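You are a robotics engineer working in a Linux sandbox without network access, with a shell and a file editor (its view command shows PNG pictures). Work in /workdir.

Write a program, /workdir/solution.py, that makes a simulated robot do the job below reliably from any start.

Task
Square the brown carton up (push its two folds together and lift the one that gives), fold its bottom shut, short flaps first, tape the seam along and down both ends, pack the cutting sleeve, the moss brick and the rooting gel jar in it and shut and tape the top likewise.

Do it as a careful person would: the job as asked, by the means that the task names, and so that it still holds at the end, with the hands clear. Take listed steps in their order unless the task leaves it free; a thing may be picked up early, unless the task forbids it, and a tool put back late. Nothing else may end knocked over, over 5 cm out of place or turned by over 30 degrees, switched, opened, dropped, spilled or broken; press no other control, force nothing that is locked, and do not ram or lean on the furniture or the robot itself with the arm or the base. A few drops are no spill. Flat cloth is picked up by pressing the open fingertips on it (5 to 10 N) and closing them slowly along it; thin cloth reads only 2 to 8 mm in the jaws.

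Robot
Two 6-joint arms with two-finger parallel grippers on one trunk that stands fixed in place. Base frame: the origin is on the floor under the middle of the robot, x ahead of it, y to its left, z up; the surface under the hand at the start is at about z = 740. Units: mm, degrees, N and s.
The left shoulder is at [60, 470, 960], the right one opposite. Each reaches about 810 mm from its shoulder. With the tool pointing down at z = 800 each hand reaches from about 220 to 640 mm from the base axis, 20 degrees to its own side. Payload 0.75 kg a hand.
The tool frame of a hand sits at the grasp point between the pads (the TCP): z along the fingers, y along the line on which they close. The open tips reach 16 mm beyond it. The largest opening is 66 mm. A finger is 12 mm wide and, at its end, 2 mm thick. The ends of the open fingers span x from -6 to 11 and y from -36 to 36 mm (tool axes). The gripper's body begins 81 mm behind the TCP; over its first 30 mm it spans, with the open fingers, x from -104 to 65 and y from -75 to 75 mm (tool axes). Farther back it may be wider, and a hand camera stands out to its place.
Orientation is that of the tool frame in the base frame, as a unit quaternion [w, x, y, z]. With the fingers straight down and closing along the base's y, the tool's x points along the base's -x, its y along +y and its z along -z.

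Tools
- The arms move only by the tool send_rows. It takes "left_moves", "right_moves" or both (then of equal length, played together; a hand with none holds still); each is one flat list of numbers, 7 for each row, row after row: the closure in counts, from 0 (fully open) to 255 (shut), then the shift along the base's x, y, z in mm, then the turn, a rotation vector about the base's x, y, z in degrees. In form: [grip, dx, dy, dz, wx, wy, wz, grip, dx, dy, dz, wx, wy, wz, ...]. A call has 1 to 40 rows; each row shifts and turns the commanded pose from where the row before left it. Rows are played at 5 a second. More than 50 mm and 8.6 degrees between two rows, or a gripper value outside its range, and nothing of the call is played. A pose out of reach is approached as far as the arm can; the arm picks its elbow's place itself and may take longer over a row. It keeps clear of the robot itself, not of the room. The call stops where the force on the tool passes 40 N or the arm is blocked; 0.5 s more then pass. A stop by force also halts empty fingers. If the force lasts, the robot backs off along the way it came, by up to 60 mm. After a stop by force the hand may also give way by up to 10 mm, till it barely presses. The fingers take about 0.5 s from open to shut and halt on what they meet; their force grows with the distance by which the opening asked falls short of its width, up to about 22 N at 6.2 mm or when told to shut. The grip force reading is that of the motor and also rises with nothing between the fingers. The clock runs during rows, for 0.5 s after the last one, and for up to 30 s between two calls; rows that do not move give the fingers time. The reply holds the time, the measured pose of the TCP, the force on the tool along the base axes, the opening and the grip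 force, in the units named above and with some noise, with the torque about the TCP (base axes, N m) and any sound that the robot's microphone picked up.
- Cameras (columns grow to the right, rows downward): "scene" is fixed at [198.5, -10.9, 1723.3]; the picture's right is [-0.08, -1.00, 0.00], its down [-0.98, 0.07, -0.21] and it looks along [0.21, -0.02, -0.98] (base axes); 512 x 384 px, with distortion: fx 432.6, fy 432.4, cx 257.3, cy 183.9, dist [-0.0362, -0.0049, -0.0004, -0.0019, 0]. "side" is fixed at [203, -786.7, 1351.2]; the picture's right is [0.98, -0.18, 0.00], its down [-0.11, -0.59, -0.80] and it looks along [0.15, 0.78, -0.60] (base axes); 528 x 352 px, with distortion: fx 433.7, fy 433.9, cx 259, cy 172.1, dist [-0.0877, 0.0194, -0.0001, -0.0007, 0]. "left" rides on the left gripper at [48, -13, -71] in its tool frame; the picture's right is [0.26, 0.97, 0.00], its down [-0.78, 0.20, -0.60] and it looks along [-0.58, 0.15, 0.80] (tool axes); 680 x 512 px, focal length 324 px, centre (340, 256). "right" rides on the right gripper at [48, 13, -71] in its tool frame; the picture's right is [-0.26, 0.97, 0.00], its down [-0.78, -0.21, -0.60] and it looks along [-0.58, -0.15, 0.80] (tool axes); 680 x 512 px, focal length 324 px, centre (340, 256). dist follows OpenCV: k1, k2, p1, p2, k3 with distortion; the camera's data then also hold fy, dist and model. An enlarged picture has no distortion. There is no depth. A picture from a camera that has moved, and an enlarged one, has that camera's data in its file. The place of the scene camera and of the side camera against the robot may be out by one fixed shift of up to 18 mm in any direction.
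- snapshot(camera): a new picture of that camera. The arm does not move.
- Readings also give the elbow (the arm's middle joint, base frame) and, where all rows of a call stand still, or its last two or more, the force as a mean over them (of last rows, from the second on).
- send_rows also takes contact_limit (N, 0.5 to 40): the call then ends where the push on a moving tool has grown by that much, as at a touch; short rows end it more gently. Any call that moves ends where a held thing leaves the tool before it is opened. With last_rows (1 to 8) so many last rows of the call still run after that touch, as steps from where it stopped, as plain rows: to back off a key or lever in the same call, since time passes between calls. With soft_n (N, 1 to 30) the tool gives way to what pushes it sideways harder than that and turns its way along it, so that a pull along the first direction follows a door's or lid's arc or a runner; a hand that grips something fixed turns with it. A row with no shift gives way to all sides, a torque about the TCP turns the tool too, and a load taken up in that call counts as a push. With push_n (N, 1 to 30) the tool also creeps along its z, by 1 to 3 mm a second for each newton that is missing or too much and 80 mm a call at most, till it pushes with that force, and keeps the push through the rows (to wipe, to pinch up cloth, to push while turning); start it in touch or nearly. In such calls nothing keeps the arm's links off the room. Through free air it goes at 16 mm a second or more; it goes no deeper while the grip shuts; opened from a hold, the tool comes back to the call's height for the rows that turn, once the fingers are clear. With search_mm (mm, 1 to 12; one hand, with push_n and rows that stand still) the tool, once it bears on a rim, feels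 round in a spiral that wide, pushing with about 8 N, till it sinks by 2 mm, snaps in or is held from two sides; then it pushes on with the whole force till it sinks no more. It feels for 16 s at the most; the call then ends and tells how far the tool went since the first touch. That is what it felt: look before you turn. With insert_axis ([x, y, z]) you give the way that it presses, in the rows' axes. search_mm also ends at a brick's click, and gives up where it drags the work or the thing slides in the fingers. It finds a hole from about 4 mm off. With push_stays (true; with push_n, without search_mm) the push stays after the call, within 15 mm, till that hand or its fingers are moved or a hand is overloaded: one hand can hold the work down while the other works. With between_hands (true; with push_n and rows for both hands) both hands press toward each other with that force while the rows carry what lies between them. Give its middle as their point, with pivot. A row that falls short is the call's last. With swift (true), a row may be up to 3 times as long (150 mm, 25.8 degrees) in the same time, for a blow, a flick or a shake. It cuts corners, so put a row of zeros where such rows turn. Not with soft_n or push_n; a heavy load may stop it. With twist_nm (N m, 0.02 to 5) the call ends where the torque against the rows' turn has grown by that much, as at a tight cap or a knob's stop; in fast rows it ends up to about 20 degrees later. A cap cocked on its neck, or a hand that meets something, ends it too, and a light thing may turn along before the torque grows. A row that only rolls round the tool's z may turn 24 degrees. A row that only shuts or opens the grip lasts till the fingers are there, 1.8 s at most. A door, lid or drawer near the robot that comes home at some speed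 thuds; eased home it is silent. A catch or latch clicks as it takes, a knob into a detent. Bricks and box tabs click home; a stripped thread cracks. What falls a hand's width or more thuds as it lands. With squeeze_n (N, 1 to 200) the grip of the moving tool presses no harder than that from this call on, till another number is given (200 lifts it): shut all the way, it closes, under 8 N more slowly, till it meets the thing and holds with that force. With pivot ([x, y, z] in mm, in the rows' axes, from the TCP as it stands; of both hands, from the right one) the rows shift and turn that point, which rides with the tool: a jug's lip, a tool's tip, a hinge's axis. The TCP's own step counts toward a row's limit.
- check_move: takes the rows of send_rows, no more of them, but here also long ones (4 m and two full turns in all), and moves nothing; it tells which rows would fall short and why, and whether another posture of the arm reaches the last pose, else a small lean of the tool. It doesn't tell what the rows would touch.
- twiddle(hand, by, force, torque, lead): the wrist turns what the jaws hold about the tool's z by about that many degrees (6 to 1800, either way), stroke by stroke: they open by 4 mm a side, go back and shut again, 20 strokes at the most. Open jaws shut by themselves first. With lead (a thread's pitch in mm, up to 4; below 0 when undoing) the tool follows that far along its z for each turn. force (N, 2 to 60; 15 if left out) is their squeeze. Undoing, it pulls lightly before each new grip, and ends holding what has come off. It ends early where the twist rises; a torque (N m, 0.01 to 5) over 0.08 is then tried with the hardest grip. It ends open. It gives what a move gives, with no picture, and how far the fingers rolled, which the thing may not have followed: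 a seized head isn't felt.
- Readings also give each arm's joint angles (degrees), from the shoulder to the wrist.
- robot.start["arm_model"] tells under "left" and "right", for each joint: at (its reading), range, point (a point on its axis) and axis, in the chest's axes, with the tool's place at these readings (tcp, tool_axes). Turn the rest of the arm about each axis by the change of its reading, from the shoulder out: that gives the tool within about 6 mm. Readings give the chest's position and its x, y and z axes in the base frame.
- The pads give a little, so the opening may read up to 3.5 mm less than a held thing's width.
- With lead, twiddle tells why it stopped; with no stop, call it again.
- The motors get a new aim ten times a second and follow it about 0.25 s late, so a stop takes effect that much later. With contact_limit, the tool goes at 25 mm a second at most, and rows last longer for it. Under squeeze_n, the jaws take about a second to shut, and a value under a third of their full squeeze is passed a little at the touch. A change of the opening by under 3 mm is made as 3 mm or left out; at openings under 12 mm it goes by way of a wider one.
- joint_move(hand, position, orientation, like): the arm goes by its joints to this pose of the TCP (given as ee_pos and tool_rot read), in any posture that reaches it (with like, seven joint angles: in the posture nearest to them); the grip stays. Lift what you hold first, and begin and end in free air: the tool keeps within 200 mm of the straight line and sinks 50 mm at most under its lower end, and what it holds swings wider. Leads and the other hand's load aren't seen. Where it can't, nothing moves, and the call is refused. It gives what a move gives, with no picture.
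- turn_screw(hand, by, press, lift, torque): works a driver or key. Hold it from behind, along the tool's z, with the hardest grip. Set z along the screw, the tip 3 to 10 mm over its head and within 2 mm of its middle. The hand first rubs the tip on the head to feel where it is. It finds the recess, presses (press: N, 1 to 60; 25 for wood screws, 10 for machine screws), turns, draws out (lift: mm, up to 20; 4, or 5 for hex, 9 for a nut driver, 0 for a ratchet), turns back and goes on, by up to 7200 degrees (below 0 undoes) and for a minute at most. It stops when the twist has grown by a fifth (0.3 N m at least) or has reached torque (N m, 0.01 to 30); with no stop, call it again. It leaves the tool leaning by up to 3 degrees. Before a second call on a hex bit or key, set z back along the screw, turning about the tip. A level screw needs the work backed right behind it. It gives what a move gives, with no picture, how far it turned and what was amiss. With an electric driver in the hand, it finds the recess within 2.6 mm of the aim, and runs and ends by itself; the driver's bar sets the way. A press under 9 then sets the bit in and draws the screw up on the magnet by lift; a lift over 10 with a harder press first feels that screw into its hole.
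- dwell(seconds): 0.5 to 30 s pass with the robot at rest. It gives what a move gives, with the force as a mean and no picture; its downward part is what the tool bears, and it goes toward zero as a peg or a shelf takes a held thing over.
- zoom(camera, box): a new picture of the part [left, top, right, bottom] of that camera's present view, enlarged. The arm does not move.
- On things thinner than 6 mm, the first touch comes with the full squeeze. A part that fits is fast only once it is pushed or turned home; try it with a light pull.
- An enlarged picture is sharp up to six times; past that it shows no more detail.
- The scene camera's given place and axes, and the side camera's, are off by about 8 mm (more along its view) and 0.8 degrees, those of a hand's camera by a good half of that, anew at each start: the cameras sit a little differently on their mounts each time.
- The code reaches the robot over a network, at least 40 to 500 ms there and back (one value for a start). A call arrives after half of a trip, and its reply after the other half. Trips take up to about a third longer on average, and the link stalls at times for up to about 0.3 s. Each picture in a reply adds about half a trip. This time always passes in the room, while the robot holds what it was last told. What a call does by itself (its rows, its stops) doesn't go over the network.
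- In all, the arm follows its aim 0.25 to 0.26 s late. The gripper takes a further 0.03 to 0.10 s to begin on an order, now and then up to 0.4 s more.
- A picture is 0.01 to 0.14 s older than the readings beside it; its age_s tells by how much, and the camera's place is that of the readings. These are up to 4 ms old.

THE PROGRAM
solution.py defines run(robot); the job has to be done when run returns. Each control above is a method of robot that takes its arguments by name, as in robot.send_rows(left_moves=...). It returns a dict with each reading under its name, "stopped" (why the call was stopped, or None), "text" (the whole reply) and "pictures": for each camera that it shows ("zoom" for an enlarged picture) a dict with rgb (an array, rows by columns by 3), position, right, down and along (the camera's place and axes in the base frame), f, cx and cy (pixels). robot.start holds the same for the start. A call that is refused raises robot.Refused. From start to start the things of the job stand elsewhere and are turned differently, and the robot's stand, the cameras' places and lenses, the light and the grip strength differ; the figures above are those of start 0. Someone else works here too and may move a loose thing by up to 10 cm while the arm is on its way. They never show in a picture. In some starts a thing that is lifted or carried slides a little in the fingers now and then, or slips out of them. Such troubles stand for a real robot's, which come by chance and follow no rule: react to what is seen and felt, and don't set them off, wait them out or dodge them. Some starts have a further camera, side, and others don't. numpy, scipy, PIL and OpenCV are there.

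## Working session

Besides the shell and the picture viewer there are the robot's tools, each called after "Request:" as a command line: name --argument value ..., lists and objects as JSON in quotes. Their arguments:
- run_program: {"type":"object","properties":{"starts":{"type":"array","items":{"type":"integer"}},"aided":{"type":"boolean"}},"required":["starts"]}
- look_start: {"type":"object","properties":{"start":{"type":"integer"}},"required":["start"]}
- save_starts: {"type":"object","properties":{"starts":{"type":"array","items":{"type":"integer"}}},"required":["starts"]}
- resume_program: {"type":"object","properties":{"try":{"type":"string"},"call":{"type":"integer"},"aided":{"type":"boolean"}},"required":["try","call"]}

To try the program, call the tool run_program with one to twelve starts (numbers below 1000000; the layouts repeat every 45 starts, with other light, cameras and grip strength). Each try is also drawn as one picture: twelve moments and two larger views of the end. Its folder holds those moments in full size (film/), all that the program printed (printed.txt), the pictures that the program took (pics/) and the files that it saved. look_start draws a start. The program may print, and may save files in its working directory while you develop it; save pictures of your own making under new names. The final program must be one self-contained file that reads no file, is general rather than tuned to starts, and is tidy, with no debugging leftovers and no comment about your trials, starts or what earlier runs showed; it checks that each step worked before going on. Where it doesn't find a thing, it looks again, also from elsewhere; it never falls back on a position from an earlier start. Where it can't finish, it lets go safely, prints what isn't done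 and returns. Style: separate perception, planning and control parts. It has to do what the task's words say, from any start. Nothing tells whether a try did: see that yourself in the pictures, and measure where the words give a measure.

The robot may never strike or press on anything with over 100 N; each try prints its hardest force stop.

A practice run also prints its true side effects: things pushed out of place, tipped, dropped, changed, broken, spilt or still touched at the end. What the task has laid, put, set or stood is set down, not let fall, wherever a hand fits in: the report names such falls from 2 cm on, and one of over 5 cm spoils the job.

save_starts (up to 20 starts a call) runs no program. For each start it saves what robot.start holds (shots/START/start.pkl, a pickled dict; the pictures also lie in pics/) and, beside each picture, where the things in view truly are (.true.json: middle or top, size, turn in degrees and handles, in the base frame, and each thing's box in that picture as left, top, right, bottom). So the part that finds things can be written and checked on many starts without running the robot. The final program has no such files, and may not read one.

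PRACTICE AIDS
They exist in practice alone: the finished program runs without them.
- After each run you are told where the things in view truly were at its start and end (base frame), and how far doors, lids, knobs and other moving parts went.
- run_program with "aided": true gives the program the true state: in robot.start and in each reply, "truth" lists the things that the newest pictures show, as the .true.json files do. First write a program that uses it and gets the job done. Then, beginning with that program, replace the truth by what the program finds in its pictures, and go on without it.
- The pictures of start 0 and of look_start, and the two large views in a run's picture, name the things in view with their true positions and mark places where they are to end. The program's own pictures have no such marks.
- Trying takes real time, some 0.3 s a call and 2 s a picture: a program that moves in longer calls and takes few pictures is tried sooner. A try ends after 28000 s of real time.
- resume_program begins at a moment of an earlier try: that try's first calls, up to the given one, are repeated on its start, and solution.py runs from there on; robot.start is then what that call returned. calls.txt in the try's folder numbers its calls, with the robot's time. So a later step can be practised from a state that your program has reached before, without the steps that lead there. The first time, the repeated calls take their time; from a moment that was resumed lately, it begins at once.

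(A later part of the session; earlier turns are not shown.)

```bash
cd /workdir && cat prog/30_things.py prog/44_goods.py prog/42_carton.py
```

```text
# ======================================================================================
# Models: the things
# ======================================================================================

class Carton:
    """A state of the carton.

    Its own x runs along the long walls, y across them and z to the end called upper. Walls and
    flaps are numbered round the tube from the long wall at -y. `shear` is the angle between
    two walls, and a flap's angle is 0 in line with its wall and 90 when shut.
    """

    LONG, SHORT, FLAP, CARD, RIM, LOW_RIM = 220.0, 150.0, 76.0, 3.5, 50.5, 47.0
    DOWN, CREASED = 87.0, 38.0
    X, Y, Z, YAW, LEAN, SHEAR, UPPER, LOWER = 0, 1, 2, 3, slice(4, 6), 6, slice(7, 11), slice(11, 15)

    def __init__(self, lying, state):
        self.lying, self.state = lying, np.array(state, float)
        self.place, self.yaw, self.shear = self.state[:3], self.state[self.YAW], self.state[self.SHEAR]
        self.upper, self.lower = self.state[self.UPPER], self.state[self.LOWER]
        self.slant = self.SHORT * heading(self.shear)
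        self.R = rotation([*self.state[self.LEAN], 0]) @ Rz(self.yaw) @ Rx(90 * lying)
        self.centre = self.place + self.R @ self.slant / 2 * lying

    @classmethod
    def flat(cls, x, y, yaw):
        """Flat on the table; (x, y) is the middle of the wall that lies lowest."""
        return cls(True, [x, y, TABLE + cls.CARD, yaw, 0, 0, 2] + [0] * 8)

    @classmethod
    def standing(cls, x, y, yaw):
        """Squared, and standing on its open flaps."""
        return cls(False, [x, y, TABLE + cls.RIM + cls.FLAP, yaw, 0, 0, 84] + [0] * 8)

    @classmethod
    def on_its_side(cls, x, y, yaw):
        """Shut at its upper end, and lying on a long wall."""
        return cls(True, [x, y, TABLE + cls.CARD, yaw, 0, 0, 90] + [90] * 4 + [0] * 4)

    @classmethod
    def upright(cls, x, y, yaw):
        """Standing on its shut bottom."""
        return cls(False, [x, y, TABLE + cls.RIM + cls.CARD / 2, yaw, 0, 0, 90] + [0] * 4 + [90] * 4)

    def at(self, x, y, z):
        return self.centre + self.R @ vec(x, y, z)

    def facing(self, yaw):
        """The same standing carton, numbered from whichever long wall brings its yaw nearest to `yaw`."""
        turns = round((yaw - self.yaw) / 180)
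        return self.changed(yaw=self.yaw + 180 * turns, upper=np.roll(self.upper, 2 * turns), lower=np.roll(self.lower, 2 * turns))

    def changed(self, **values):
        state = self.state.copy()
        for name, value in values.items():
            state[getattr(self, name.upper())] = value
        return Carton(self.lying, state)

    def folds(self):
        """The four creases between the walls, at half height."""
        first = -vec(self.LONG, 0, 0) / 2 - self.slant / 2
        steps = [vec(0, 0, 0), vec(self.LONG, 0, 0), vec(self.LONG, 0, 0) + self.slant, self.slant]
        return self.centre + (first + steps) @ self.R.T

    def boxes(self):
        """Twelve panels: each wall, followed by its upper and its lower flap."""
        folds, axis, parts = self.folds(), self.R[:, 2], []
        for i in range(4):
            a, b = folds[i], folds[(i + 1) % 4]
            along, middle, half = unit(b - a), (a + b) / 2, norm(b - a) / 2
            inward, rim = np.cross(axis, along), (self.RIM, self.LOW_RIM)[i % 2]
            middle = middle - inward * self.CARD / 2
            parts.append((middle, np.c_[along, axis, inward], (half, rim, self.CARD / 2)))
            for end, angle in ((axis, self.upper[i]), (-axis, self.lower[i])):
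                out = end * cosd(angle) + inward * sind(angle)
                parts.append((middle + end * rim + out * self.FLAP / 2, np.c_[along, out, np.cross(along, out)],
                              (half - 3, self.FLAP / 2, self.CARD / 2)))
        return Boxes(parts)


def disc(x, y, radius, *heights):
    return np.vstack([RING * radius + (x, y, z) for z in heights])


class Gun(namedtuple("Gun", "p R")):
    """The tape gun. Its origin is where the handle is gripped, x runs toward the head, z along the roll."""

    ROLLER, ROLLER_RADIUS, HALF_WIDTH = vec(217, -32, 0), 13.0, 29.0
    HUB = vec(114.5, 27, 25)
    HANDLE = CUBE * (66, 9.5, 14) - (12, 0, 0)
    RED = (HANDLE, disc(*HUB[:2], 37, 25))
    ORANGE = (disc(*HUB[:2], 51.5, -25, 25), disc(*ROLLER[:2], 13.5, -24, 24),
              np.vstack([disc(152, 61, 1, -24, 24), disc(226, -23, 1, -24, 24)]))

    def at(self, local):
        return self.p + local @ self.R.T

    def carried(self, p, R):
        """In the base frame, if this is the gun's pose in a tool at `p` and `R`."""
        return Gun(p + R @ self.p, R @ self.R)

    def boxes(self):
        parts = block((-79, -11, -15), (56, 11, 15)) + block((56, -26, -29), (167, 80, 29))
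        return (parts + block((167, -47, -29), (232, 45, 29))).placed(self.p, self.R)


class Good(namedtuple("Good", "name size place yaw")):
    """One of the things to pack, lying with `size` along its x, y and z; `place` is under its middle."""

    SIZES = {"cutting sleeve": (140, 42, 38), "moss brick": (85, 52, 32), "rooting gel jar": (48, 48, 40)}

    @property
    def round(self):
        return self.name.endswith("jar")

    @property
    def top(self):
        return self.place + up(self.size[2])

    def boxes(self):
        return Boxes([(self.place + up(self.size[2] / 2), Rz(self.yaw), vec(*self.size) / 2)])


class Bound(namedtuple("Bound", "middle facing")):
    """A straight border of the free table top."""

    def room(self, points):
        """How far these points lie inside it."""
        return (self.middle - points) @ heading(self.facing)


# ======================================================================================
# Perception: the goods and the tape gun
# ======================================================================================

class Plan:
    """What several views show on a level plane, as a map seen from above."""

    CELL, TURN = 2.0, 6

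    def __init__(self, views, middle, reach, screens=None):
        steps = np.arange(-reach, reach + 1, self.CELL)
        self.points = middle + np.stack(np.meshgrid(steps, steps, [0.0], indexing="ij"), axis=-1)[:, :, 0]
        self.tones, self.shown = [], []
        for view in views:
            pixels = view.project(self.points)
            shown = view.shows(pixels) & (unit(view.eye - self.points)[..., 2] > 0.35) & (view.depth(self.points) > 40)
            if screens is not None:
                shown &= (screens.hits(view.eye, self.points.reshape(-1, 3)) > 1).reshape(shown.shape)
            self.tones.append(view.tone(view.sample(pixels)))
            self.shown.append(cv2.erode(shown.astype(np.uint8), np.ones((3, 3))).astype(np.float32))
        self.count = sum(self.shown)

    def mean(self, maps):
        """The mean over the views that show each cell."""
        return sum(each * shown for each, shown in zip(maps, self.shown)) / np.maximum(self.count, 1)

    def share(self, belongs):
        return self.mean(belongs(tone) for tone in self.tones)

    def edges(self):
        """For each direction, how clearly the colour changes that way: from 0 to 1."""
        tensors = []
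        for tone, shown in zip(self.tones, self.shown):
            channels = np.dstack(chroma(tone)) * np.float32((1.5, 1.0, 1.0))
            gx, gy = (cv2.Sobel(channels, cv2.CV_32F, *order, scale=1 / 8) for order in ((0, 1), (1, 0)))
            a, b = (gx * gx - gy * gy).sum(2), 2 * (gx * gy).sum(2)
            power = np.hypot(a, b) + 1e-12
            grain = max(0.008, 5 * np.sqrt(np.median(power[shown > 0]))) if shown.any() else 1.0
            tensors.append((a / power, b / power, np.sqrt(power) / (np.sqrt(power) + grain)))
        return [self.mean(strength * np.maximum(a * np.float32(cosd(2 * angle)) + b * np.float32(sind(2 * angle)), 0) ** 2
                          for a, b, strength in tensors) for angle in range(0, 180, self.TURN)]

    def cell(self, points):
        return (points[..., :2] - self.points[0, 0, :2]) / self.CELL

    def value(self, array, points):
        """A map's values at some points, interpolated."""
        cells = self.cell(points).reshape(1, -1, 2)[..., ::-1].astype(np.float32)
        return cv2.remap(array, cells, None, cv2.INTER_LINEAR)[0]


def find_bounds(views):
    """Where the free table top ends: at its near and left edge, and at the foot of the leaflet.

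    Each bound is a straight border with bare table on one side, given by its middle and the way it faces.
    """
    plan = Plan(views, vec(480, 130, TABLE), 480)
    edges, bare, (x, y, _) = plan.edges(), plan.share(is_grey), np.moveaxis(plan.points, -1, 0)

    def rate(facing, length, allowed):
        normal = heading(facing)[:2]
        inside = np.roll(bare, np.round(normal * 7).astype(int), axis=(0, 1))
        evidence = cv2.dilate(edges[round(facing / Plan.TURN) % len(edges)], np.ones((3, 3))) * inside
        half = int(length / 2 / Plan.CELL)
        line = np.zeros((2 * half + 1,) * 2, np.float32)
        cv2.line(line, *(np.round(half + s * half * normal * (1, -1)).astype(int).tolist() for s in (-1, 1)), 1)
        score = cv2.filter2D(evidence.astype(np.float32), -1, line / line.sum(), borderType=cv2.BORDER_CONSTANT) * allowed
        return score.max(), Bound(plan.points.reshape(-1, 3)[score.argmax()], facing)

    return [max((rate(facing + turn, length, allowed) for turn in range(-20, 21, 2)), key=lambda found: found[0])
            for facing, length, allowed in ((180, 400, x < 360), (90, 300, y > 280), (0, 420, (x > 520) & (x < 860)))]


def top_outline(size, is_round):
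    """The top face of a good: four stretches of outline points with their normals, and points within."""
    if is_round:
        sides = [[(heading(a) * size[0] / 2, a) for a in range(k, k + 90, 12)] for k in range(0, 360, 90)]
    else:
        sides = [[(Rz(90 * k) @ vec(size[k % 2] / 2, t * size[1 - k % 2] / 2, 0), 90 * k)
                  for t in np.linspace(-0.85, 0.85, size[1 - k % 2] // 9)] for k in range(4)]
    return sides, np.array([point * scale for side in sides for point, _ in side[::2] for scale in (0.5, 0.85)])


def find_good(name, size, views, middle, reach, screens=None):
    """The best match for a good lying with `size` near `middle`, which is on its floor, and its score."""
    good = Good(name, size, middle, 0.0)
    margin = int(norm(size[:2]) / 2 / Plan.CELL) + 2
    plan = Plan(views, good.top, reach + margin * Plan.CELL, screens)
    colour = plan.share({"cutting sleeve": is_grey, "moss brick": is_green}.get(name, is_yellow))
    edges, (sides, within) = plan.edges(), top_outline(size, good.round)
    wide = [cv2.dilate(each, np.ones((2, 2))) for each in edges]

    def rate(read, maps, yaw):
        """`read` gives a map's value at an offset from the good's middle."""
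        along = [np.mean([read(maps[round((angle + yaw) / Plan.TURN) % len(maps)], Rz(yaw) @ point)
                          for point, angle in side], axis=0) for side in sides]
        filled = np.mean([read(colour, point) for point in within @ Rz(yaw).T], axis=0)
        return np.prod(np.add(along, 0.02), axis=0) ** 0.25 * np.minimum(filled / 0.6, 1)

    def everywhere(array, offset):
        i, j = margin + np.round(offset[:2] / Plan.CELL).astype(int)
        return array[i:i + len(array) - 2 * margin, j:j + len(array) - 2 * margin]

    yaws = [0] if good.round else range(0, 180, 3)
    scores = np.array([rate(everywhere, wide, yaw) for yaw in yaws])
    k, i, j = np.unravel_index(scores.argmax(), scores.shape)
    best, score = climb(lambda x: rate(lambda array, offset: plan.value(array, x + offset)[0], edges, x[2]),
                        [*plan.points[i + margin, j + margin, :2], yaws[k]], (1, 1, 0 if good.round else 1), 2)
    return good._replace(place=vec(*best[:2], middle[2]), yaw=best[2]), score


def gun_score(views, shrink):
    """A function that tells how well a pose of the gun explains the views, and the most that it could."""
    maps = [(view, view.votes(is_red, shrink), view.votes(is_gun, shrink)) for view in views]

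    def score(gun, most=False):
        reds, oranges = [gun.at(body) for body in Gun.RED], [gun.at(body) for body in Gun.ORANGE]
        total = 0.0
        for view, red, both in maps:
            shown = reds[:1 + ((view.eye - gun.at(Gun.HUB)) @ gun.R[:, 2] > 0)]
            red, both = (np.abs(np.sign(red)),) * 2 if most else (red, both)
            total += view.tally(red, shown) + view.tally(both, reds + oranges)
        return total

    return score


def find_gun(views, guess=None):
    """The gun lying on its plate, as guessed or anywhere else in the views, and how well it matches them."""

    def lying(x):
        """`x` is the place of the hub and the gun's yaw."""
        return Gun(vec(*x[:2], TABLE + Gun.HALF_WIDTH) - Rz(x[2]) @ (Gun.HUB * (1, 1, 0)), Rz(x[2]))

    trials = [vec(*guess.at(Gun.HUB)[:2], atand(*guess.R[1::-1, 0]))] if guess else []
    for view in views:
        red = (is_red(view.tone(view.image)) & (view.hidden == 0)).astype(np.uint8)
        _, _, stats, centres = cv2.connectedComponentsWithStats(red)
        for i in np.argsort(-stats[1:, cv2.CC_STAT_AREA])[:2] + 1:
            ray = view.ray(centres[i])
            hub = view.eye + ray * (TABLE + 54 - view.eye[2]) / min(ray[2], -0.1)
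            trials += [vec(*hub[:2], yaw) for yaw in range(-180, 180, 15)]
    if not trials:
        return None, 0.0
    coarse, fine = gun_score(views, 4), gun_score(views, 2)
    best = max(trials, key=lambda x: coarse(lying(x)))
    best, _ = climb(lambda x: coarse(lying(x)), best, (10, 10, 6), 3)
    best, score = climb(lambda x: fine(lying(x)), best, (2, 2, 1), 3)
    return lying(best), score / max(fine(lying(best), most=True), 1)


def find_held_gun(view, tool, guess):
    """The gun's pose in the tool, where it can slide and pivot between the pads, and how well the view matches."""
    votes = view.votes(is_gun, 2)

    def held(x):
        """`x` is the roller's shift along the tool's x and z, and the grip's along its x."""
        R = Ry(atand(x[0] - x[2], Gun.ROLLER[0])) @ guess.R
        return Gun(guess.at(Gun.ROLLER) + vec(x[0], 0, x[1]) - R @ Gun.ROLLER, R)

    def score(x, votes=votes):
        gun = held(x).carried(*tool)
        return view.tally(votes, [gun.at(body) for body in (Gun.HANDLE, *Gun.ORANGE)]) - 0.5 * x[2] ** 2

    start = max((vec(x, z, 0) for x in range(-80, 81, 10) for z in range(-30, 41, 10)), key=score)
    best, value = climb(score, start, (4, 4, 4), 4)
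    return held(best), value / max(score(best, np.abs(np.sign(votes))), 200)


# ======================================================================================
# Perception: the carton, and the arms' errors against it
# ======================================================================================

def silhouette_score(views):
    """A function that tells which share of the card in the views a carton state explains."""
    votes = [view.votes(is_carton, 4) for view in views]
    total = sum(np.maximum(vote, 0).sum() for vote in votes) + 1

    def score(carton):
        panels = carton.boxes().corners()
        return sum(view.tally(vote, panels) for view, vote in zip(views, votes)) / total

    return score


def search_carton(views, guess, reach, yaws):
    """The best place for a carton shaped like `guess`, within `reach` of it and turned by `yaws`."""
    score = silhouette_score(views)

    def placed(x):
        return guess.changed(x=x[0], y=x[1], yaw=x[2])

    shifts = np.arange(-(reach // 50), reach // 50 + 1) * 50
    trials = [vec(*guess.place[:2], guess.yaw) + step for step in itertools.product(shifts, shifts, yaws)]
    trials.sort(key=lambda x: -score(placed(x)))
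    peaks = [climb(lambda x: score(placed(x)), x, (20, 20, 10)) for x in trials[:3]]
    best, _ = max(peaks, key=lambda peak: peak[1])
    steps = np.r_[6, 6, 0, 3, 0, 0, 8 * (guess.lying and guess.shear > 10), [0] * 8]
    state, _ = climb(lambda state: score(Carton(guess.lying, state)), placed(best).state, steps, 3)
    return Carton(guess.lying, state)


def edge_support(views, boxes):
    """For each panel, how clearly the views show edges where it has them: from 0 to 1."""
    total, count = np.zeros((2, len(boxes.half)))
    for view in views:
        edges = visible_edges(boxes, view, 12)
        if len(edges.panel):
            strength = contrast(profiles(view, edges, np.arange(-3, 3.1, 0.5))[0])[:, 3:-3].max(1)
            np.add.at(total, edges.panel, strength ** 2 / (strength ** 2 + 0.04 ** 2))
            np.add.at(count, edges.panel, 1)
    return total / (count + 6)


def scan_flaps(views, carton, pair, angles):
    """The carton with a pair of its upper flaps each at the angle that the views bear out best."""
    upper, supports = carton.upper.copy(), []
    for angle in angles:
        upper[pair::2] = angle
        supports.append(edge_support(views, carton.changed(upper=upper).boxes())[1::3][pair::2])
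    doubt = 0.001 * np.abs(np.reshape(angles, (-1, 1)) - carton.upper[pair::2])
    upper[pair::2] = np.array(angles)[(supports - doubt).argmax(0)]
    return carton.changed(upper=upper)


def refine_carton(views, carton, reaches):
    """The nearest state whose edges lie on the views', and the share of them that the views bear out."""
    loose = 0.1 if carton.upper[::2].max() > 30 else 6
    spread = np.r_[10, 10, 1.5, 5, 0.5, 0.5, 6, [2, 2, 2, 2] if carton.lying else [6, loose, 6, loose], [1] * 4]
    state, shares = fit_to_edges(views, lambda state: (Carton(carton.lying, state).boxes(), [None] * len(views)),
                                 carton.state, spread, reaches)
    return Carton(carton.lying, state), shares.mean()


def fit_carton(views, guess):
    """The state of the carton near a guess at it, and the share of its edges that the views bear out."""
    carton, _ = refine_carton(views, guess, (12, 6, 4))
    if not carton.lying:
        carton = scan_flaps(views, carton.changed(upper=guess.upper), 0, range(-12, 91, 3))
        if carton.upper[::2].max() < 30:
            carton = scan_flaps(views, carton, 1, range(0, 112, 3))
    return refine_carton(views, carton, (3, 2.5))


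def locate_carton(views, guesses):
    """The best fit for any of the guesses, the first of which is the likeliest, and its share of the edges."""

    def candidates():
        yield search_carton(views, guesses[0], 50, (-20, 0, 20))
        yield guesses[0]
        for guess in guesses:
            yield search_carton(views, guess, 150, range(-60, 61, 20) if guess.lying else range(-80, 91, 20))

    fits = []
    for candidate in candidates():
        fits.append(fit_carton(views, candidate))
        if fits[-1][1] > 0.62:
            break
    return max(fits, key=lambda fit: fit[1])


def has_moved(views, carton):
    """Whether close views fit the carton clearly better somewhere else."""
    score, (x, y, _) = silhouette_score(views), carton.place
    elsewhere = [carton.changed(x=x + dx, y=y + dy) for reach in (20, 45, 70, 95) for dx, dy, _ in RING[::2] * reach]
    return max(map(score, elsewhere)) > score(carton) + 0.03


def bare_length(view, carton, side):
    """How many mm of the seam's half at the end `side`, and of the way down that end, have no tape."""
    top, end = Carton.RIM + Carton.CARD / 2, Carton.LONG / 2 + Carton.CARD
    line = [(side * x, top) for x in np.arange(1, end - 6, 3)] + [(side * end, top - z) for z in np.arange(6, 54, 3)]
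    pixels = view.project(np.array([[carton.at(x, y, z) for y in (-46, -38, -15, -8, 8, 15, 38, 46)] for x, z in line]))
    u, v, _ = chroma(view.tone(view.sample(pixels)))
    redness = u + 0.3 * v
    excess = np.minimum(redness[:, 2:4].mean(1), redness[:, 4:6].mean(1)) - redness[:, [0, 1, 6, 7]].mean(1)
    return 3 * np.count_nonzero(excess < 0.07)


def calibrate(views, carton):
    """Fit both arms' errors and the flat carton's place to the views; tells how well each agrees."""
    arms = {view.arm.hand: view.arm for view in views}

    def split(x):
        return carton.changed(x=x[0], y=x[1], yaw=x[2]), dict(zip(arms, x[3:].reshape(-1, 24)))

    def scene(x):
        flat, errors = split(x)
        return flat.boxes(), [view.arm.camera(view.q, errors[view.arm.hand]) for view in views]

    x = np.concatenate([[*carton.place[:2], carton.yaw], *(arm.errors for arm in arms.values())])
    prior = np.r_[x[:3], np.zeros(len(x) - 3)]
    spread = np.concatenate([[40, 40, 8], *(Arm.ERROR_SPREAD for _ in arms)])
    x, shares = fit_to_edges(views, scene, x, spread, (50, 35, 20, 10, 5, 3, 2.5), prior)
    carton, errors = split(x)
    for hand, arm in arms.items():
        arm.errors = errors[hand]
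    return carton, shares
```

```bash
cd /workdir && cat prog/40_view.py && cat dev/harness.py && cat dev/lib.py
```

```text
# ======================================================================================
# Perception: pictures, and how a model is compared with them
# ======================================================================================

FINGER = np.array([(x, y, 17.5) for x in (-2.5, 9.5) for y in (-0.7, 2)]
                  + [(x, y, -56) for x in (-37, 27.5) for y in (8, 26)])


def table_white(rgb):
    """The log colour of the table top, which is the commonest light grey in a picture."""
    tone = np.log(cv2.blur(rgb, (5, 5))[::4, ::4].reshape(-1, 3) + 4.0)
    u, v, level = chroma(tone)
    grey = (level > np.log(70)) & (np.abs(u) < 0.2) & (np.abs(v) < 0.2) & (u + v < 0.3)
    if grey.sum() < 200:
        return np.full(3, np.nan)
    counts, us, vs = np.histogram2d(u[grey], v[grey], bins=40, range=[[-0.2, 0.2]] * 2)
    i, j = np.unravel_index(cv2.GaussianBlur(counts, (0, 0), 1.2).argmax(), counts.shape)
    return np.median(tone[grey & (np.hypot(u - us[i] - 0.005, v - vs[j] - 0.005) < 0.03)], axis=0)


def chroma(tone):
    """Red against green, green against blue, and the level, of colours in log units."""
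    return tone[..., 0] - tone[..., 1], tone[..., 1] - tone[..., 2], tone[..., 1]


def is_card(tone):
    u, v, level = chroma(tone)
    return (u > 0.08) & (v > 0.09) & (v < 2.4 * u) & (u < 0.55) & (u < 1.25 * v) & (level > -1.7)


def is_warm(tone, low, high, saturation):
    """Whether a colour's hue lies in a range that runs from 0 for red to 1 for yellow."""
    green, blue = np.exp(tone[..., 1] - tone[..., 0]), np.exp(tone[..., 2] - tone[..., 0])
    return (1 - blue > saturation) & (green - blue > low * (1 - blue)) & (green - blue < high * (1 - blue))


def is_red(tone):
    return is_warm(tone, -0.2, 0.3, 0.33)


def is_orange(tone):
    return is_warm(tone, 0.3, 0.66, 0.42)


def is_carton(tone):
    """Card, or the tape on it."""
    return is_card(tone) | is_orange(tone)


def is_gun(tone):
    return is_red(tone) | is_orange(tone)


def is_yellow(tone):
    return is_warm(tone, 0.57, 0.95, 0.17)


def is_green(tone):
    u, v, _ = chroma(tone)
    return (u < -0.06) & (v > 0.2)


def is_grey(tone):
    u, v, level = chroma(tone)
    return (np.hypot(u, v) < 0.13) & (level > -1.2)


class View:
    """One picture of a hand's camera, with the camera's true place."""

    def __init__(self, picture, arm, q, opening, other_arm):
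        self.rgb, self.arm, self.q = picture["rgb"], arm, q
        self.focal, self.centre = picture["f"], vec(picture["cx"], picture["cy"]) - 0.5
        self.size = vec(*self.rgb.shape[1::-1])
        self.image = cv2.GaussianBlur(self.rgb.astype(np.float32), (0, 0), 0.7)
        self.white = table_white(self.rgb)
        self.eye, self.axes = arm.camera(q)
        self.hidden = np.zeros(self.rgb.shape[:2], np.uint8)
        self.hidden[int(205 + 5 * opening):] = 1  # the fingers' carriages come into view as they shut
        p, R = arm.pose(q)
        bodies = [p + ((FINGER + (0, opening / 2, 0)) * (1, side, 1)) @ R.T for side in (-1, 1)]
        bodies += [centre + 1.2 * radius * RING @ frame(centre - self.eye, self.axes[:, 0]).T
                   for centre, radius in zip(*other_arm) if self.depth(centre) > 2 * radius]
        self.hide(bodies)
        self.floor = np.zeros(self.hidden.shape, bool)

    def mark_floor(self, bounds):
        """Note where the picture looks past the table's edges, since the floor may have any colour."""
        rays = self.ray(np.dstack(np.meshgrid(*map(np.arange, self.size))))
        points = self.eye + rays * (TABLE - self.eye[2]) / np.minimum(rays[..., 2:], -1e-6)
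        self.floor = (rays[..., 2] < -0.2) & (np.min([bound.room(points) for bound in bounds], axis=0) < 8)

    def hide(self, bodies):
        """Leave out what some convex bodies, each given by points, cover."""
        for body in bodies:
            cv2.fillConvexPoly(self.hidden, cv2.convexHull(self.project(body).round().astype(np.int32)), 1)

    def depth(self, points):
        return (points - self.eye) @ self.axes[:, 2]

    def project(self, points, camera=None):
        eye, axes = camera or (self.eye, self.axes)
        local = (points - eye) @ axes
        return self.centre + self.focal * local[..., :2] / np.maximum(local[..., 2:], 5)

    def ray(self, pixels):
        flat = (pixels - self.centre) / self.focal
        return np.concatenate([flat, np.ones_like(flat[..., :1])], axis=-1) @ self.axes.T

    def sample(self, pixels):
        return cv2.remap(self.image, pixels.astype(np.float32), None, cv2.INTER_LINEAR,
                         borderMode=cv2.BORDER_REPLICATE)

    def tone(self, colours):
        return np.log(colours + 4) - self.white.astype(np.float32)

    def shows(self, pixels):
        """Whether these pixels lie in the picture and show something else than the robot."""
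        inside = ((pixels > 1) & (pixels < self.size - 2)).all(axis=-1)
        column, row = np.moveaxis(np.where(inside[..., None], pixels + 0.5, 0).astype(int), -1, 0)
        return inside & (self.hidden[row, column] == 0)

    def votes(self, belongs, shrink):
        """A smaller map: 1 where the colour belongs to a thing, -1 where not, 0 where unknown."""
        tone = self.tone(self.image)
        fine = np.where(belongs(tone), ~self.floor, np.where(tone[..., 1] > -1.5, -1, 0)) * (1 - self.hidden)
        return cv2.resize(fine.astype(np.float32), None, fx=1 / shrink, fy=1 / shrink, interpolation=cv2.INTER_AREA)

    def tally(self, votes, bodies):
        """The sum of the votes that some convex bodies, each given by points, cover."""
        mask = np.zeros(votes.shape, np.uint8)
        for body in bodies:
            polygon = ((self.project(body) + 0.5) * votes.shape[1] / self.size[0] - 0.5) * 16
            cv2.fillConvexPoly(mask, cv2.convexHull(polygon.astype(np.int32)), 1, shift=4)
        return float(np.vdot(votes, mask))


class Edges(namedtuple("Edges", "panel local pixel normal outer")):
    """Points on the edges of panels, and where they are in one picture."""

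    def chosen(self, which, offset=0.0):
        moved = self._replace(pixel=self.pixel + self.normal * np.reshape(offset, (-1, 1)))
        return Edges(*(field[which] for field in moved))

    def misfit(self, boxes, view, camera=None):
        """How far, in pixels across each edge, the model lies from these points."""
        return ((view.project(boxes.points(self.panel, self.local), camera) - self.pixel) * self.normal).sum(1)


def visible_edges(boxes, view, spacing=8.0):
    """The edges of thin panels that a view should show, with normals that point off the panel."""
    panel, local, tangent, outward = [], [], [], []
    for i, (centre, axes, half) in enumerate(boxes):
        facing = np.sign((view.eye - centre) @ axes[:, 2])
        for run, side in itertools.product((0, 1), (-1, 1)):
            count = max(2, int(2 * half[run] / spacing))
            points = np.full((count, 3), facing)
            points[:, run], points[:, 1 - run] = (np.arange(count) + 0.5) / count * 2 - 1, side
            local.append(points)
            panel += [i] * count
            tangent += [axes[:, run]] * count
            outward += [axes[:, 1 - run] * side] * count
    panel, local, tangent, outward = np.array(panel), np.vstack(local), np.array(tangent), np.array(outward)
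    points = boxes.points(panel, local)
    pixel, distance = view.project(points), norm(points - view.eye, axis=1)
    normal = unit(view.project(points + tangent) - pixel)[:, ::-1] * (1, -1)
    width = ((view.project(points + outward) - pixel) * normal).sum(1)
    normal *= np.sign(width)[:, None]

    def gap(probe):
        return (boxes.hits(view.eye, probe) - 1) * distance

    def clear(mm):
        return np.isinf(gap(view.eye + view.ray(pixel + normal * (mm * view.focal / distance)[:, None])))

    seen = view.shows(pixel) & (view.depth(points) > 30) & (np.abs(width) * distance > 0.2 * view.focal)
    seen &= (gap(points - 0.3 * outward) > -0.8) & (gap(points - 5 * outward) > -0.8)
    seen &= np.abs(gap(points + 1.5 * outward)) > 0.4
    return Edges(panel, local, pixel, normal, clear(9) & clear(18)).chosen(seen)


def profiles(view, edges, offsets):
    """Colours across each edge point, and whether the picture shows them."""
    pixels = edges.pixel[:, None] + edges.normal[:, None] * offsets[:, None]
    along = edges.normal[:, None, ::-1] * (1, -1)
    return sum(view.sample(pixels + along * k) for k in (-1.5, 0, 1.5)) / 3, view.shows(pixels)


def nearest_outline(view, edges, reach):
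    """Move outer edge points to the nearest place where card gives way to the table."""
    if not len(edges.panel):
        return edges
    offsets = np.arange(-reach - 6, reach + 7.0)
    colours, shown = profiles(view, edges, offsets)
    tone = view.tone(colours)
    u, v, level = chroma(tone)
    card = is_card(tone) & shown
    grey = ~card & shown & (level > -0.9) & (np.hypot(u, v) < 0.2)

    def at(array, k):
        return array[:, 6 + k:len(offsets) - 6 + k]

    border = at(card, -6) & at(card, -3) & at(card, 0) & ~at(card, 1) & (at(grey, 3) | at(grey, 5) | at(grey, 6))
    nearest = np.where(border, np.abs(offsets[6:-6]), np.inf).argmin(1)
    return edges.chosen(border.any(1) & edges.outer, offsets[6 + nearest] + 0.5)


def contrast(colours):
    """The strength of the change at each place of the profiles, mostly of its hue."""
    change = (colours[:, 2:] - colours[:, :-2]) / (colours[:, :6].mean((1, 2))[:, None, None] + 10)
    level = change.mean(2)
    return np.pad(np.sqrt(level ** 2 + 4 * ((change - level[..., None]) ** 2).mean(2)), ((0, 0), (1, 1)))


def nearest_edges(view, edges, reach):
    """Move edge points to the first clear step in the picture, coming from their panel."""
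    if not len(edges.panel):
        return edges
    offsets = np.arange(-reach - 3, reach + 3.1, 0.5)
    colours, shown = profiles(view, edges, offsets)
    strength = contrast(colours)
    middle = strength[:, 6:-6]
    peak = (middle >= strength[:, 5:-7]) & (middle > strength[:, 7:-5])
    peak &= (middle > 0.035) & (middle > 0.35 * middle.max(1, keepdims=True))
    i, j = np.arange(len(peak)), peak.argmax(1) + 6
    before, top, after = strength[i, j - 1], strength[i, j], strength[i, j + 1]
    offset = offsets[j] + 0.25 * (before - after) / np.minimum(before - 2 * top + after, -1e-9)
    tone = view.tone(colours)
    return edges.chosen(peak.any(1) & shown.all(1) & is_card(tone[i, j - 5]) & (tone[:, -1, 1] > -1.9), offset)


def fit_to_edges(views, scene, x, spread, reaches, prior=None):
    """Refine `x`; `scene(x)` gives the panels and a camera pose (or None) for each view.

    Also gives, for each view, the share of the model's edge points that the picture bears out.
    """
    prior = x if prior is None else prior
    for reach in reaches:
        boxes, cameras = scene(x)
        for view, camera in zip(views, cameras):
            view.eye, view.axes = camera or (view.eye, view.axes)
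        expected = [visible_edges(boxes, view) for view in views]
        search = nearest_outline if reach > 6 else nearest_edges
        found = [search(view, edges, reach) for view, edges in zip(views, expected)]

        def residuals(trial):
            boxes, cameras = scene(trial)
            misfits = [edges.misfit(boxes, view, camera) for edges, view, camera in zip(found, views, cameras)]
            return np.concatenate(misfits) / max(0.5, reach / 5)

        x = robust_fit(residuals, x, prior, spread, rounds=2)
    boxes, cameras = scene(x)
    shares = [(np.abs(edges.misfit(boxes, view, camera)) < 1.3).sum() / max(len(wanted.panel), 1)
              for edges, wanted, view, camera in zip(found, expected, views, cameras)]
    return x, np.array(shares)


# ---------------- dev harness
import os, sys, pickle, time, traceback, base64
np.set_printoptions(precision=1, suppress=True, linewidth=200)
_log=None
def print(*a):
    global _log
    if os.path.exists('.link'):
        if _log is None: _log=open('log.txt','a',buffering=1)
        _log.write(' '.join(str(x) for x in a)+'\n')
    else: sys.stdout.write(' '.join(str(x) for x in a)+'\n')
class Spy:
    def __init__(s,r,n=0): s.r=r; s.n=n; s.start=r.start; s.Refused=r.Refused; s.truth={}; s.fresh={}; s.upd(r.start)
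    def upd(s,r):
        if r.get('truth'): s.fresh={t['name'].replace('brown carton ',''):t for t in r['truth']}; s.truth.update(s.fresh)
    def __getattr__(s,k):
        f=getattr(s.r,k)
        def g(**kw):
            r=f(**kw); s.n+=1; s.upd(r)
            if r.get('stopped'): print(f'[{s.n}] STOPPED',r['stopped'][:200])
            if 'thud' in r['text']: print(f'[{s.n}] thud')
            return r
        return g
SPY=None
RESUMES=[]
def vdump(v): return dict(rgb=cv2.imencode('.png',v.rgb)[1],hidden=cv2.imencode('.png',v.hidden)[1],floor=cv2.imencode('.png',v.floor.astype(np.uint8))[1],**{k:x for k,x in v.__dict__.items() if k not in('rgb','image','hidden','arm','floor')},arm=v.arm.__dict__)
def keep(name,views,**more): pickle.dump(dict(views=[vdump(v) for v in views],truth=SPY.truth,**more),open(f'k_{name}.pkl','wb'))
def plain(o):
    if isinstance(o,dict): return {k:plain(v) for k,v in o.items()}
    if isinstance(o,list): return [plain(v) for v in o]
    if isinstance(o,tuple): return ('@nt',type(o).__name__,[plain(v) for v in o]) if hasattr(o,'_fields') else tuple(plain(v) for v in o)
    if isinstance(o,Arm) and plain.short: return ('@arm',o.hand)
    if type(o).__name__ in globals() and globals()[type(o).__name__] is type(o): return ('@obj',type(o).__name__,plain({k:v for k,v in o.__dict__.items() if k not in('robot','reply','rig')}))
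    return o
def unplain(o,arms):
    if isinstance(o,dict): return {k:unplain(v,arms) for k,v in o.items()}
    if isinstance(o,list): return [unplain(v,arms) for v in o]
    if isinstance(o,tuple):
        if o and isinstance(o[0],str) and o[0]=='@nt': return globals()[o[1]](*unplain(o[2],arms))
        if o and isinstance(o[0],str) and o[0]=='@arm': return arms[o[1]]
        if o and isinstance(o[0],str) and o[0]=='@obj': x=object.__new__(globals()[o[1]]); x.__dict__.update(unplain(o[2],arms)); return x
        return tuple(unplain(v,arms) for v in o)
    return o
def save(job,tag,done):
    plain.short=False; A=plain(job.rig.arms); plain.short=True
    pickle.dump(dict(arms=A,rig=plain(job.rig),job=plain(job),n=SPY.n,done=done,truth=SPY.truth,gauge=GAUGE),open(f'st_{tag}.pkl','wb'))
def truth_line(all=False):
    o=[]
    for n,t in sorted(SPY.fresh.items()):
        if n.endswith("wall") or "leaflet" in n: continue
        if "now" in t:
            if abs(t['now'])>=0.5: o.append(''.join(w[0] if w not in('back','bottom') else w[:2] for w in n.split())+f"={t['now']:.0f}")
        elif 'yaw' in t and 'centre' in t and 'tilt' in t: o.append(f"{n.split()[-1]}{[int(x) for x in t['centre']]} y{t['yaw']:.0f} t{t['tilt']:.0f}")
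    return ' '.join(o)
def peek(tag=''):
    SPY.snapshot(camera='scene'); print(f'[{SPY.n}]',tag,'| TRUE',truth_line())
def lags(rig,*a): print(f'[{SPY.n}]',*a,*[f"{h[0]} lag {rig.lag(h)} w {rig.opening(h)}" for h in HANDS])
GAUGE=[]
def gauge(job=None):
    if not GAUGE:
        t=SPY.truth['brown carton']; GAUGE.extend((vec(*t['centre'][:2],0),job.carton.place*(1,1,0),job.carton.yaw-t['yaw'])); print('gauge',GAUGE[1]-GAUGE[0],round(GAUGE[2],1))
    a,b,w=GAUGE; return lambda p:Rz(w)@(vec(*p)-a)+b
def true_carton(like):
    """the truth as a Carton numbered like `like`"""
    T=SPY.fresh; g=gauge(); t=T.get('brown carton')
    if t is None or (like.lying and like.upper[0]>45): return None
    p=g(t['centre'])
    if like.lying: return like.changed(x=p[0],y=p[1],z=p[2]+1.75,yaw=t['yaw']+GAUGE[2],shear=T.get('left wall',T.get('right wall',{'now':np.nan}))['now'])
    if abs(t['tilt']-90)>20: return None
    yaw=like.yaw+wrap(t['yaw']+GAUGE[2]-like.yaw,180); s=np.sign((like.centre-p)@heading(yaw+90)); c=p+s*(heading(yaw+like.shear)*75+heading(yaw+90)*1.75)
    U=np.full(4,np.nan); D=U.copy()
    for n,f in T.items():
        if 'flap' in n:
            l=(g(f['pivot'])-c)@Rz(yaw); i=(0 if l[1]<0 else 2) if n.split()[0] in('front','back') else (1 if l[0]>0 else 3); (U if l[2]>0 else D)[i]=f['now']
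    return like.changed(x=c[0],y=c[1],z=c[2],yaw=yaw,upper=U,lower=D)
def true_held(p,R):
    t=SPY.truth['red tape gun']; g=gauge(); c=g(t['centre'])
    d=unit(c-g(t['handles'][0])); z=unit(np.cross(d,R[:,1])); G=np.c_[d,np.cross(z,d),z]@Rz(-10.9); return Gun(R.T@(c+G@vec(-81.3,-17.9,0)-p),R.T@G)
def aided(): return bool(SPY.truth) and bool(GAUGE)
def after(owner,name):
    def deco(log):
        f=owner[name] if isinstance(owner,dict) else getattr(owner,name)
        def g(*a,**k):
            r=f(*a,**k)
            try: log(r,*a,**k)
            except Exception as e: print('log error',name,repr(e))
            return r
        owner.__setitem__(name,g) if isinstance(owner,dict) else setattr(owner,name,g)
    return deco
def before(owner,name):
    f=getattr(owner,name)
    def g(self,*a,**k):
        print(f'[{SPY.n}] >',name,*[x for x in a if isinstance(x,(str,int,float))]); return f(self,*a,**k)
    setattr(owner,name,g)
for _n in 'put_aside stow slide_flat turn roll fold_short_flaps fold_flaps fetch_gun return_gun tape_half stand_up open_up recover'.split(): before(Job,_n)
G=globals()
@after(G,'locate_carton')
def _(r,views,guesses):
    carton,share=r; t=None
    if aided(): SPY.snapshot(camera='scene'); t=true_carton(carton)
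    keep(f'o{SPY.n}',views,guesses=[(g.lying,g.state) for g in guesses],true=None if t is None else (t.lying,t.state),est=(carton.lying,carton.state))
    if t is None: print(f'[{SPY.n}] EST',int(carton.lying),carton.state[[0,1,2,3,6]],carton.upper,round(share,2),truth_line() if aided() else ''); return
    e=(carton.state-t.state)[[0,1,2,3,6]]; f=carton.upper-t.upper
    print(f'[{SPY.n}] EST',int(carton.lying),carton.state[[0,1,2,3,6]],carton.upper,round(share,2),*(('ERR',e,f) if np.abs(e).max()>3 or np.nanmax(np.abs(f))>4 else ()))
@after(G,'has_moved')
def _(r,views,carton):
    keep(f'h{SPY.n}',views,guess=(carton.lying,carton.state),said=r)
    if r: print(f'[{SPY.n}] MOVED')
@after(G,'find_good')
def _(r,name,size,views,middle,reach,screens=None):
    good,score=r; t=SPY.truth.get(name) or next((v for k,v in SPY.truth.items() if name in k),None)
    keep(f'f{SPY.n}_{name.split()[-1]}',views,args=(name,size,middle,reach),screens=None if screens is None else list(screens))
    print(f'[{SPY.n}]',name.split()[-1],good.place,round(good.yaw,1),round(score,2),*(('err',(good.place-gauge()(t['centre']))[:2],round(wrap(good.yaw-t['yaw']-GAUGE[2],180),1),'z',t['centre'][2],'tilt',t['tilt']) if aided() and t else ()))
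@after(G,'find_gun')
def _(r,views,guess=None):
    gun,score=r; t=SPY.truth.get('red tape gun'); keep(f'u{SPY.n}',views)
    if gun is None: return print('no gun')
    print(f'[{SPY.n}] gun',gun.p,round(atand(gun.R[1,0],gun.R[0,0]),1),round(score,2),*(('err',gun.at(vec(81.3,17.9,0))-gauge()(t['centre'])) if aided() and t else ()))
@after(G,'find_held_gun')
def _(r,view,tool,guess):
    held,score=r; H=None
    if aided(): SPY.snapshot(camera='scene'); H=true_held(*tool)
    keep(f'g{SPY.n}',[view],held=None if H is None else tuple(H),tool=tool,guess=tuple(guess))
    print(f'[{SPY.n}] held',held.p,held.at(Gun.ROLLER),round(score,2),*(('true',H.p,H.at(Gun.ROLLER)) if H else ()))
@after(G,'bare_length')
def _(r,view,carton,side):
    keep(f'b{SPY.n}',[view],carton=(carton.lying,carton.state),side=side); print(f'[{SPY.n}] bare',r)
@after(Job,'observe')
def _(r,job):
    if not job.rig.laden: save(job,f'c{SPY.n}',STEP[0])
STEP=[0]
TRACE=[0]
@after(Rig,'play')
def _(r,rig,tracks,*a,**k):
    for h in tracks:
        d=rig.q(h)-rig.drives[h].goal
        if np.abs(d).max()>6: print(f'[{SPY.n}] OFF',h,'q',rig.q(h).round(),'goal',rig.drives[h].goal.round())
    if TRACE[0]:
        line=' '.join(f"{h[0]} p{rig.goal(h).p.round().astype(int)} lag{rig.lag(h).round().astype(int)} F{np.round(rig.reply[h+'_wrist_force']).astype(int)} w{rig.opening(h):.0f}" for h in tracks)+' '+','.join(sorted(set(rig.heard))); rig.heard.clear()
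        if TRACE[0]>1 and SPY.truth:
            SPY.snapshot(camera='scene'); t=SPY.truth['brown carton']; w=SPY.fresh.get('left wall',SPY.fresh.get('right wall',{'now':np.nan}))['now']
            line+=f" | {gauge()(t['centre']).round().astype(int)} y{t['yaw']:.0f} t{t['tilt']:.0f} s{w:.0f}"
        print(f'[{SPY.n}]',line)
def run(robot):
    global SPY,T0
    T0=time.time(); R=min(RESUMES,key=lambda r:abs(r['time']-robot.start['time_s']),default=None); SPY=Spy(robot,R['n'] if R else 0); done=0
    if R:
        arms=unplain(R['arms'],None); job=unplain(R['job'],arms); job.rig=job.scene.rig=unplain(R['rig'],arms); job.rig.robot=SPY; job.rig.reply=robot.start
        job.rig.room.__dict__.setdefault('edges',job.scene.bounds[:2]); done=R['done']; SPY.truth={**R['truth'],**SPY.truth} if SPY.truth or robot.start.get('truth') is not None else {}; GAUGE.extend(R['gauge'])
    else: job=Job(SPY)
    try:
        if 'experiment' in globals() and R: return experiment(job)
        for i,(name,what) in enumerate(Job.STEPS):
            if i<done: continue
            STEP[0]=i; print('##',what,'call',SPY.n,'t',round(time.time()-T0),'robot t',job.rig.reply.get('time_s'))
            getattr(job,name)()
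            if i==0 and SPY.truth: gauge(job)
            save(job,f'{i:02d}',i+1)
            if i==globals().get('UNTIL'): break
        else: job.rig.rest(); print('## ALL DONE call',SPY.n,'t',round(time.time()-T0))
        if 'experiment' in globals(): experiment(job)
    except Exception:
        print("## FAILED\n"+"\n".join(l for l in traceback.format_exc().splitlines() if "~~" not in l and "^^" not in l)[-700:]); peek('error')
import sys,pickle,time,glob,os; sys.path.insert(0,'/workdir/dev')
from prog import *
np.set_printoptions(precision=1,suppress=True,linewidth=200)
def load(run,name):
    d=pickle.load(open(f'/workdir/runs/{run}/k_{name}.pkl','rb')); V=[]
    for e in d['views']:
        v=object.__new__(View); v.__dict__.update(e); v.rgb=cv2.imdecode(e['rgb'],1); v.hidden=cv2.imdecode(e['hidden'],0); v.image=cv2.GaussianBlur(v.rgb.astype(np.float32),(0,0),0.7)
        v.floor=cv2.imdecode(e['floor'],0)>0 if 'floor' in e else v.hidden>9
        v.arm=object.__new__(Arm); v.arm.__dict__.update(e['arm']); V.append(v)
    d['views']=V; return V,d
def show(ims,cols=3,scale=1.0,out='/workdir/view/a.png'):
    ims=[cv2.resize(np.clip(i,0,255).astype(np.uint8),None,fx=scale,fy=scale,interpolation=cv2.INTER_AREA if scale<1 else cv2.INTER_CUBIC) for i in ims]; ims=[i[:,:,::-1] if i.ndim==3 else np.dstack([i]*3) for i in ims]
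    h=max(i.shape[0] for i in ims); w=max(i.shape[1] for i in ims); M=np.zeros((-(-len(ims)//cols)*h,cols*w,3),np.uint8)
    for k,i in enumerate(ims): M[k//cols*h:k//cols*h+i.shape[0],k%cols*w:k%cols*w+i.shape[1]]=i
    cv2.imwrite(out,M)
def dots(im,uv,col=(0,0,255),r=1):
    for u in np.reshape(uv,(-1,2)):
        if np.abs(u).max()<5000: cv2.circle(im,(int(u[0]*16+.5),int(u[1]*16+.5)),int(r*16),col,-1,cv2.LINE_AA,4)
    return im
import json
def state(path):
    "arms, rig dict and job dict of a checkpoint"
    src=open('/workdir/dev/harness.py').read(); import prog; ns=dict(vars(prog)); exec(src[src.index('def unplain'):src.index('def save(')],ns)
    R=pickle.load(open('/workdir/runs/'+path,'rb')); arms=ns['unplain'](R['arms'],None); job=ns['unplain'](R['job'],arms); job.rig=job.scene.rig=ns['unplain'](R['rig'],arms); job.truth=R['truth']
    job.rig.reply={**{h+'_joint angles':np.insert(d.goal,2,0) for h,d in job.rig.drives.items()},**{h+'_gripper_width':opening_of(d.grip) for h,d in job.rig.drives.items()}}
    return job
def picview(job,f,opening=66):
    j=json.load(open(f[:-4]+'.json')); h='left' if 'left' in f.split('/')[-1] else 'right'; arm=job.rig.arms[h]
    R=frame(j['along'],j['right'])@arm.eye_axes.T; q=arm.solve(vec(*j['position'])-R@arm.eye,R)
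    v=View(dict(rgb=cv2.imread(f)[:,:,::-1].copy(),**j),arm,q,opening,([],[])); v.white=job.rig.white(h); return v
def overlay(v,carton,col=(0,0,255)):
    im=v.rgb.copy(); e=visible_edges(carton.boxes(),v,6); return dots(im,e.pixel,col,1.2)
```

```bash
cd /workdir && python tools/sum.py 098 | cut -c1-900; cat dev/t_slide.py; cat tools/lg.sh; ls runs | tail -20
```

```text
098_start13 {'recover': 4} 64:OFF right q [ 88 -45 156 -31 77 -68] goal [138 -23 159 -42 90 -89]; 65:OFF right q [ 88 -44 156 -31 77 -68] goal [138 -23 159 -42 90 -89]; 66:OFF right q [ 88 -44 156 -31 77 -68] goal [138 -23 159 -42 90 -89]; 67:OFF right q [ 88 -44 156 -31 77 -68] goal [138 -23 159 -42 90 -89]; Trying to find the carton: the right hand does not get to where it is sent.; 135:OFF right q [ 88 -45 156 -31 77 -68] goal [137 -22 159 -43 90 -89]; 136:OFF right q [ 88 -44 156 -31 77 -68] goal [137 -22 159 -43 90 -89]; 137:OFF right q [ 88 -44 156 -31 77 -68] goal [137 -22 159 -43 90 -89]; 138:OFF right q [ 88 -44 156 -31 77 -68] goal [137 -22 159 -43 90 -89]; Trying to find the carton: the right hand does not get to where it is sent.; 206:OFF right q [ 88 -45 156 -31 77 -68] goal [138 -22 158 -42 90 -89]; 207:OFF right q [ 88 -44 156 -31 77 -68] goal [138 -22 158 -42 90 -89]; 208
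098_start2 {} TypeError: can't multiply sequence by non-int of type 'numpy.bool'
098_start21 {} TypeError: can't multiply sequence by non-int of type 'numpy.bool'
098_start26 {'recover': 4} 68:OFF right q [112 -35 158 -38 74 -3] goal [142 -22 158 -40 92 -87]; 69:OFF right q [112 -35 158 -38 74 -3] goal [142 -22 158 -40 92 -87]; 70:OFF right q [112 -35 158 -38 74 -4] goal [142 -22 158 -40 92 -87]; 71:OFF right q [112 -35 158 -38 74 -4] goal [142 -22 158 -40 92 -87]; Trying to find the carton: the right hand does not get to where it is sent.; 75:OFF right q [132 -37 144 -30 99 -4] goal [132 -36 144 -30 97 3]; 77:OFF right q [ 6 -14 99 0 97 -0] goal [ 8 -16 101 0 95 8]; 81:OFF right q [ 16 13 63 22 109 15] goal [ 18 10 66 21 106 22]; 83:OFF right q [ 6 -13 99 0 97 -0] goal [ 8 -16 101 0 95 8]; 117:OFF right q [ 2 -19 143 43 42 -29] goal [ 5 -21 145 44 38 -22]; 119:OFF right q [-32 -38 142 33 85 -40] goal [-32 -41 144 34 84 -33]; 121:OFF right q [-15 12 111 45 81 39] goal [-13 10 113 44 78 47]; 125:OFF right q [ 2 22 63 27 108 100] goal [ 4 21 64 25 1
098_start39 {'put_aside': 4, 'recover': 1} 131:STOP row 6 (left hand): the held thing left the tool; Getting clear: the left hand does not get to where it is sent.; 140:OFF left q [47 31 66 28 58 41] goal [48 34 52 20 65 50]; 152:jar 0.44; TypeError: can't multiply sequence by non-int of type 'numpy.bool'
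098_start4 {} TypeError: can't multiply sequence by non-int of type 'numpy.bool'
098_start41 {} 56:OFF right q [ 54 -33 151 -41 35 93] goal [ 50 -35 152 -34 34 85]; 107:sleeve 0.37; TypeError: can't multiply sequence by non-int of type 'numpy.bool'
098_start8 {'put_aside': 4, 'recover': 1} 134:STOP row 6 (left hand): the held thing left the tool; Getting clear: the left hand does not get to where it is sent.; 143:OFF left q [64 27 67 7 73 10] goal [64 28 57 5 76 11]; 152:jar 0.3; TypeError: can't multiply sequence by non-int of type 'numpy.bool'
from lib import *
job=state('090_start4/st_01.pkl'); rig=job.rig
goal=Carton.flat(400,-112,-94); n2=0
for s in range(45):
    T={t['name']:t for f in glob.glob(f'/workdir/shots/{s}/pics/*true.json') for t in (lambda j:j if isinstance(j,list) else j.get('things',j.get('truth',[])))(json.load(open(f)))}
    if 'brown carton' not in T: continue
    t=T['brown carton']; c=Carton.flat(*t['centre'][:2],t['yaw'])
    w,e=plan_slide(rig.arms,c,goal); ok=reachable(rig.arms,w); two=len(w)==2; n2+=two
    o=''
    if not two: w2,_=plan_slide(rig.arms,e,goal); o=f'then {len(w2)}'
    rig.room.things={k:v for k,v in rig.room.things.items() if k in('table','trunk')}
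    cl=min(rig.room.gauge(rig.arms[h],0,None,['table'])(rig.arms[h].joints(p.p,p.R)).min() for h in w for p in w[h]) if ok else 0
    st=max(strain(rig.arms[h].joints(p.p,p.R)) for h in w for p in w[h]) if ok else 0
    if not ok or not two or cl<20 or st>5: print(s,c.state[:4],ok,two,o,round(cl),round(st))
print(n2)
#!/bin/bash
# lg.sh run_start from to : compact log lines with call numbers in a range
cd /workdir; awk -v a=${2:-0} -v b=${3:-99999} '{ if (match($0,/^\[[0-9]+\]/)) n=substr($0,2,RLENGTH-2)+0; if (n>=a && n<=b) print }' runs/$1/log.txt | grep -v '^ *File\|^    \|^Trying.*stopped in\|^log error' | sed 's/the force on the tool passed its limit at/force/; s/(the readings are from after the stop).*//; s/  */ /g' | cut -c1-${4:-170}
090_start21
090_start28
090_start33
090_start4
090_start7
091_start7
092_start4
093_start7
094_start33
095_start33
096_start21
097_start33
098_start13
098_start2
098_start21
098_start26
098_start39
098_start4
098_start41
098_start8
```

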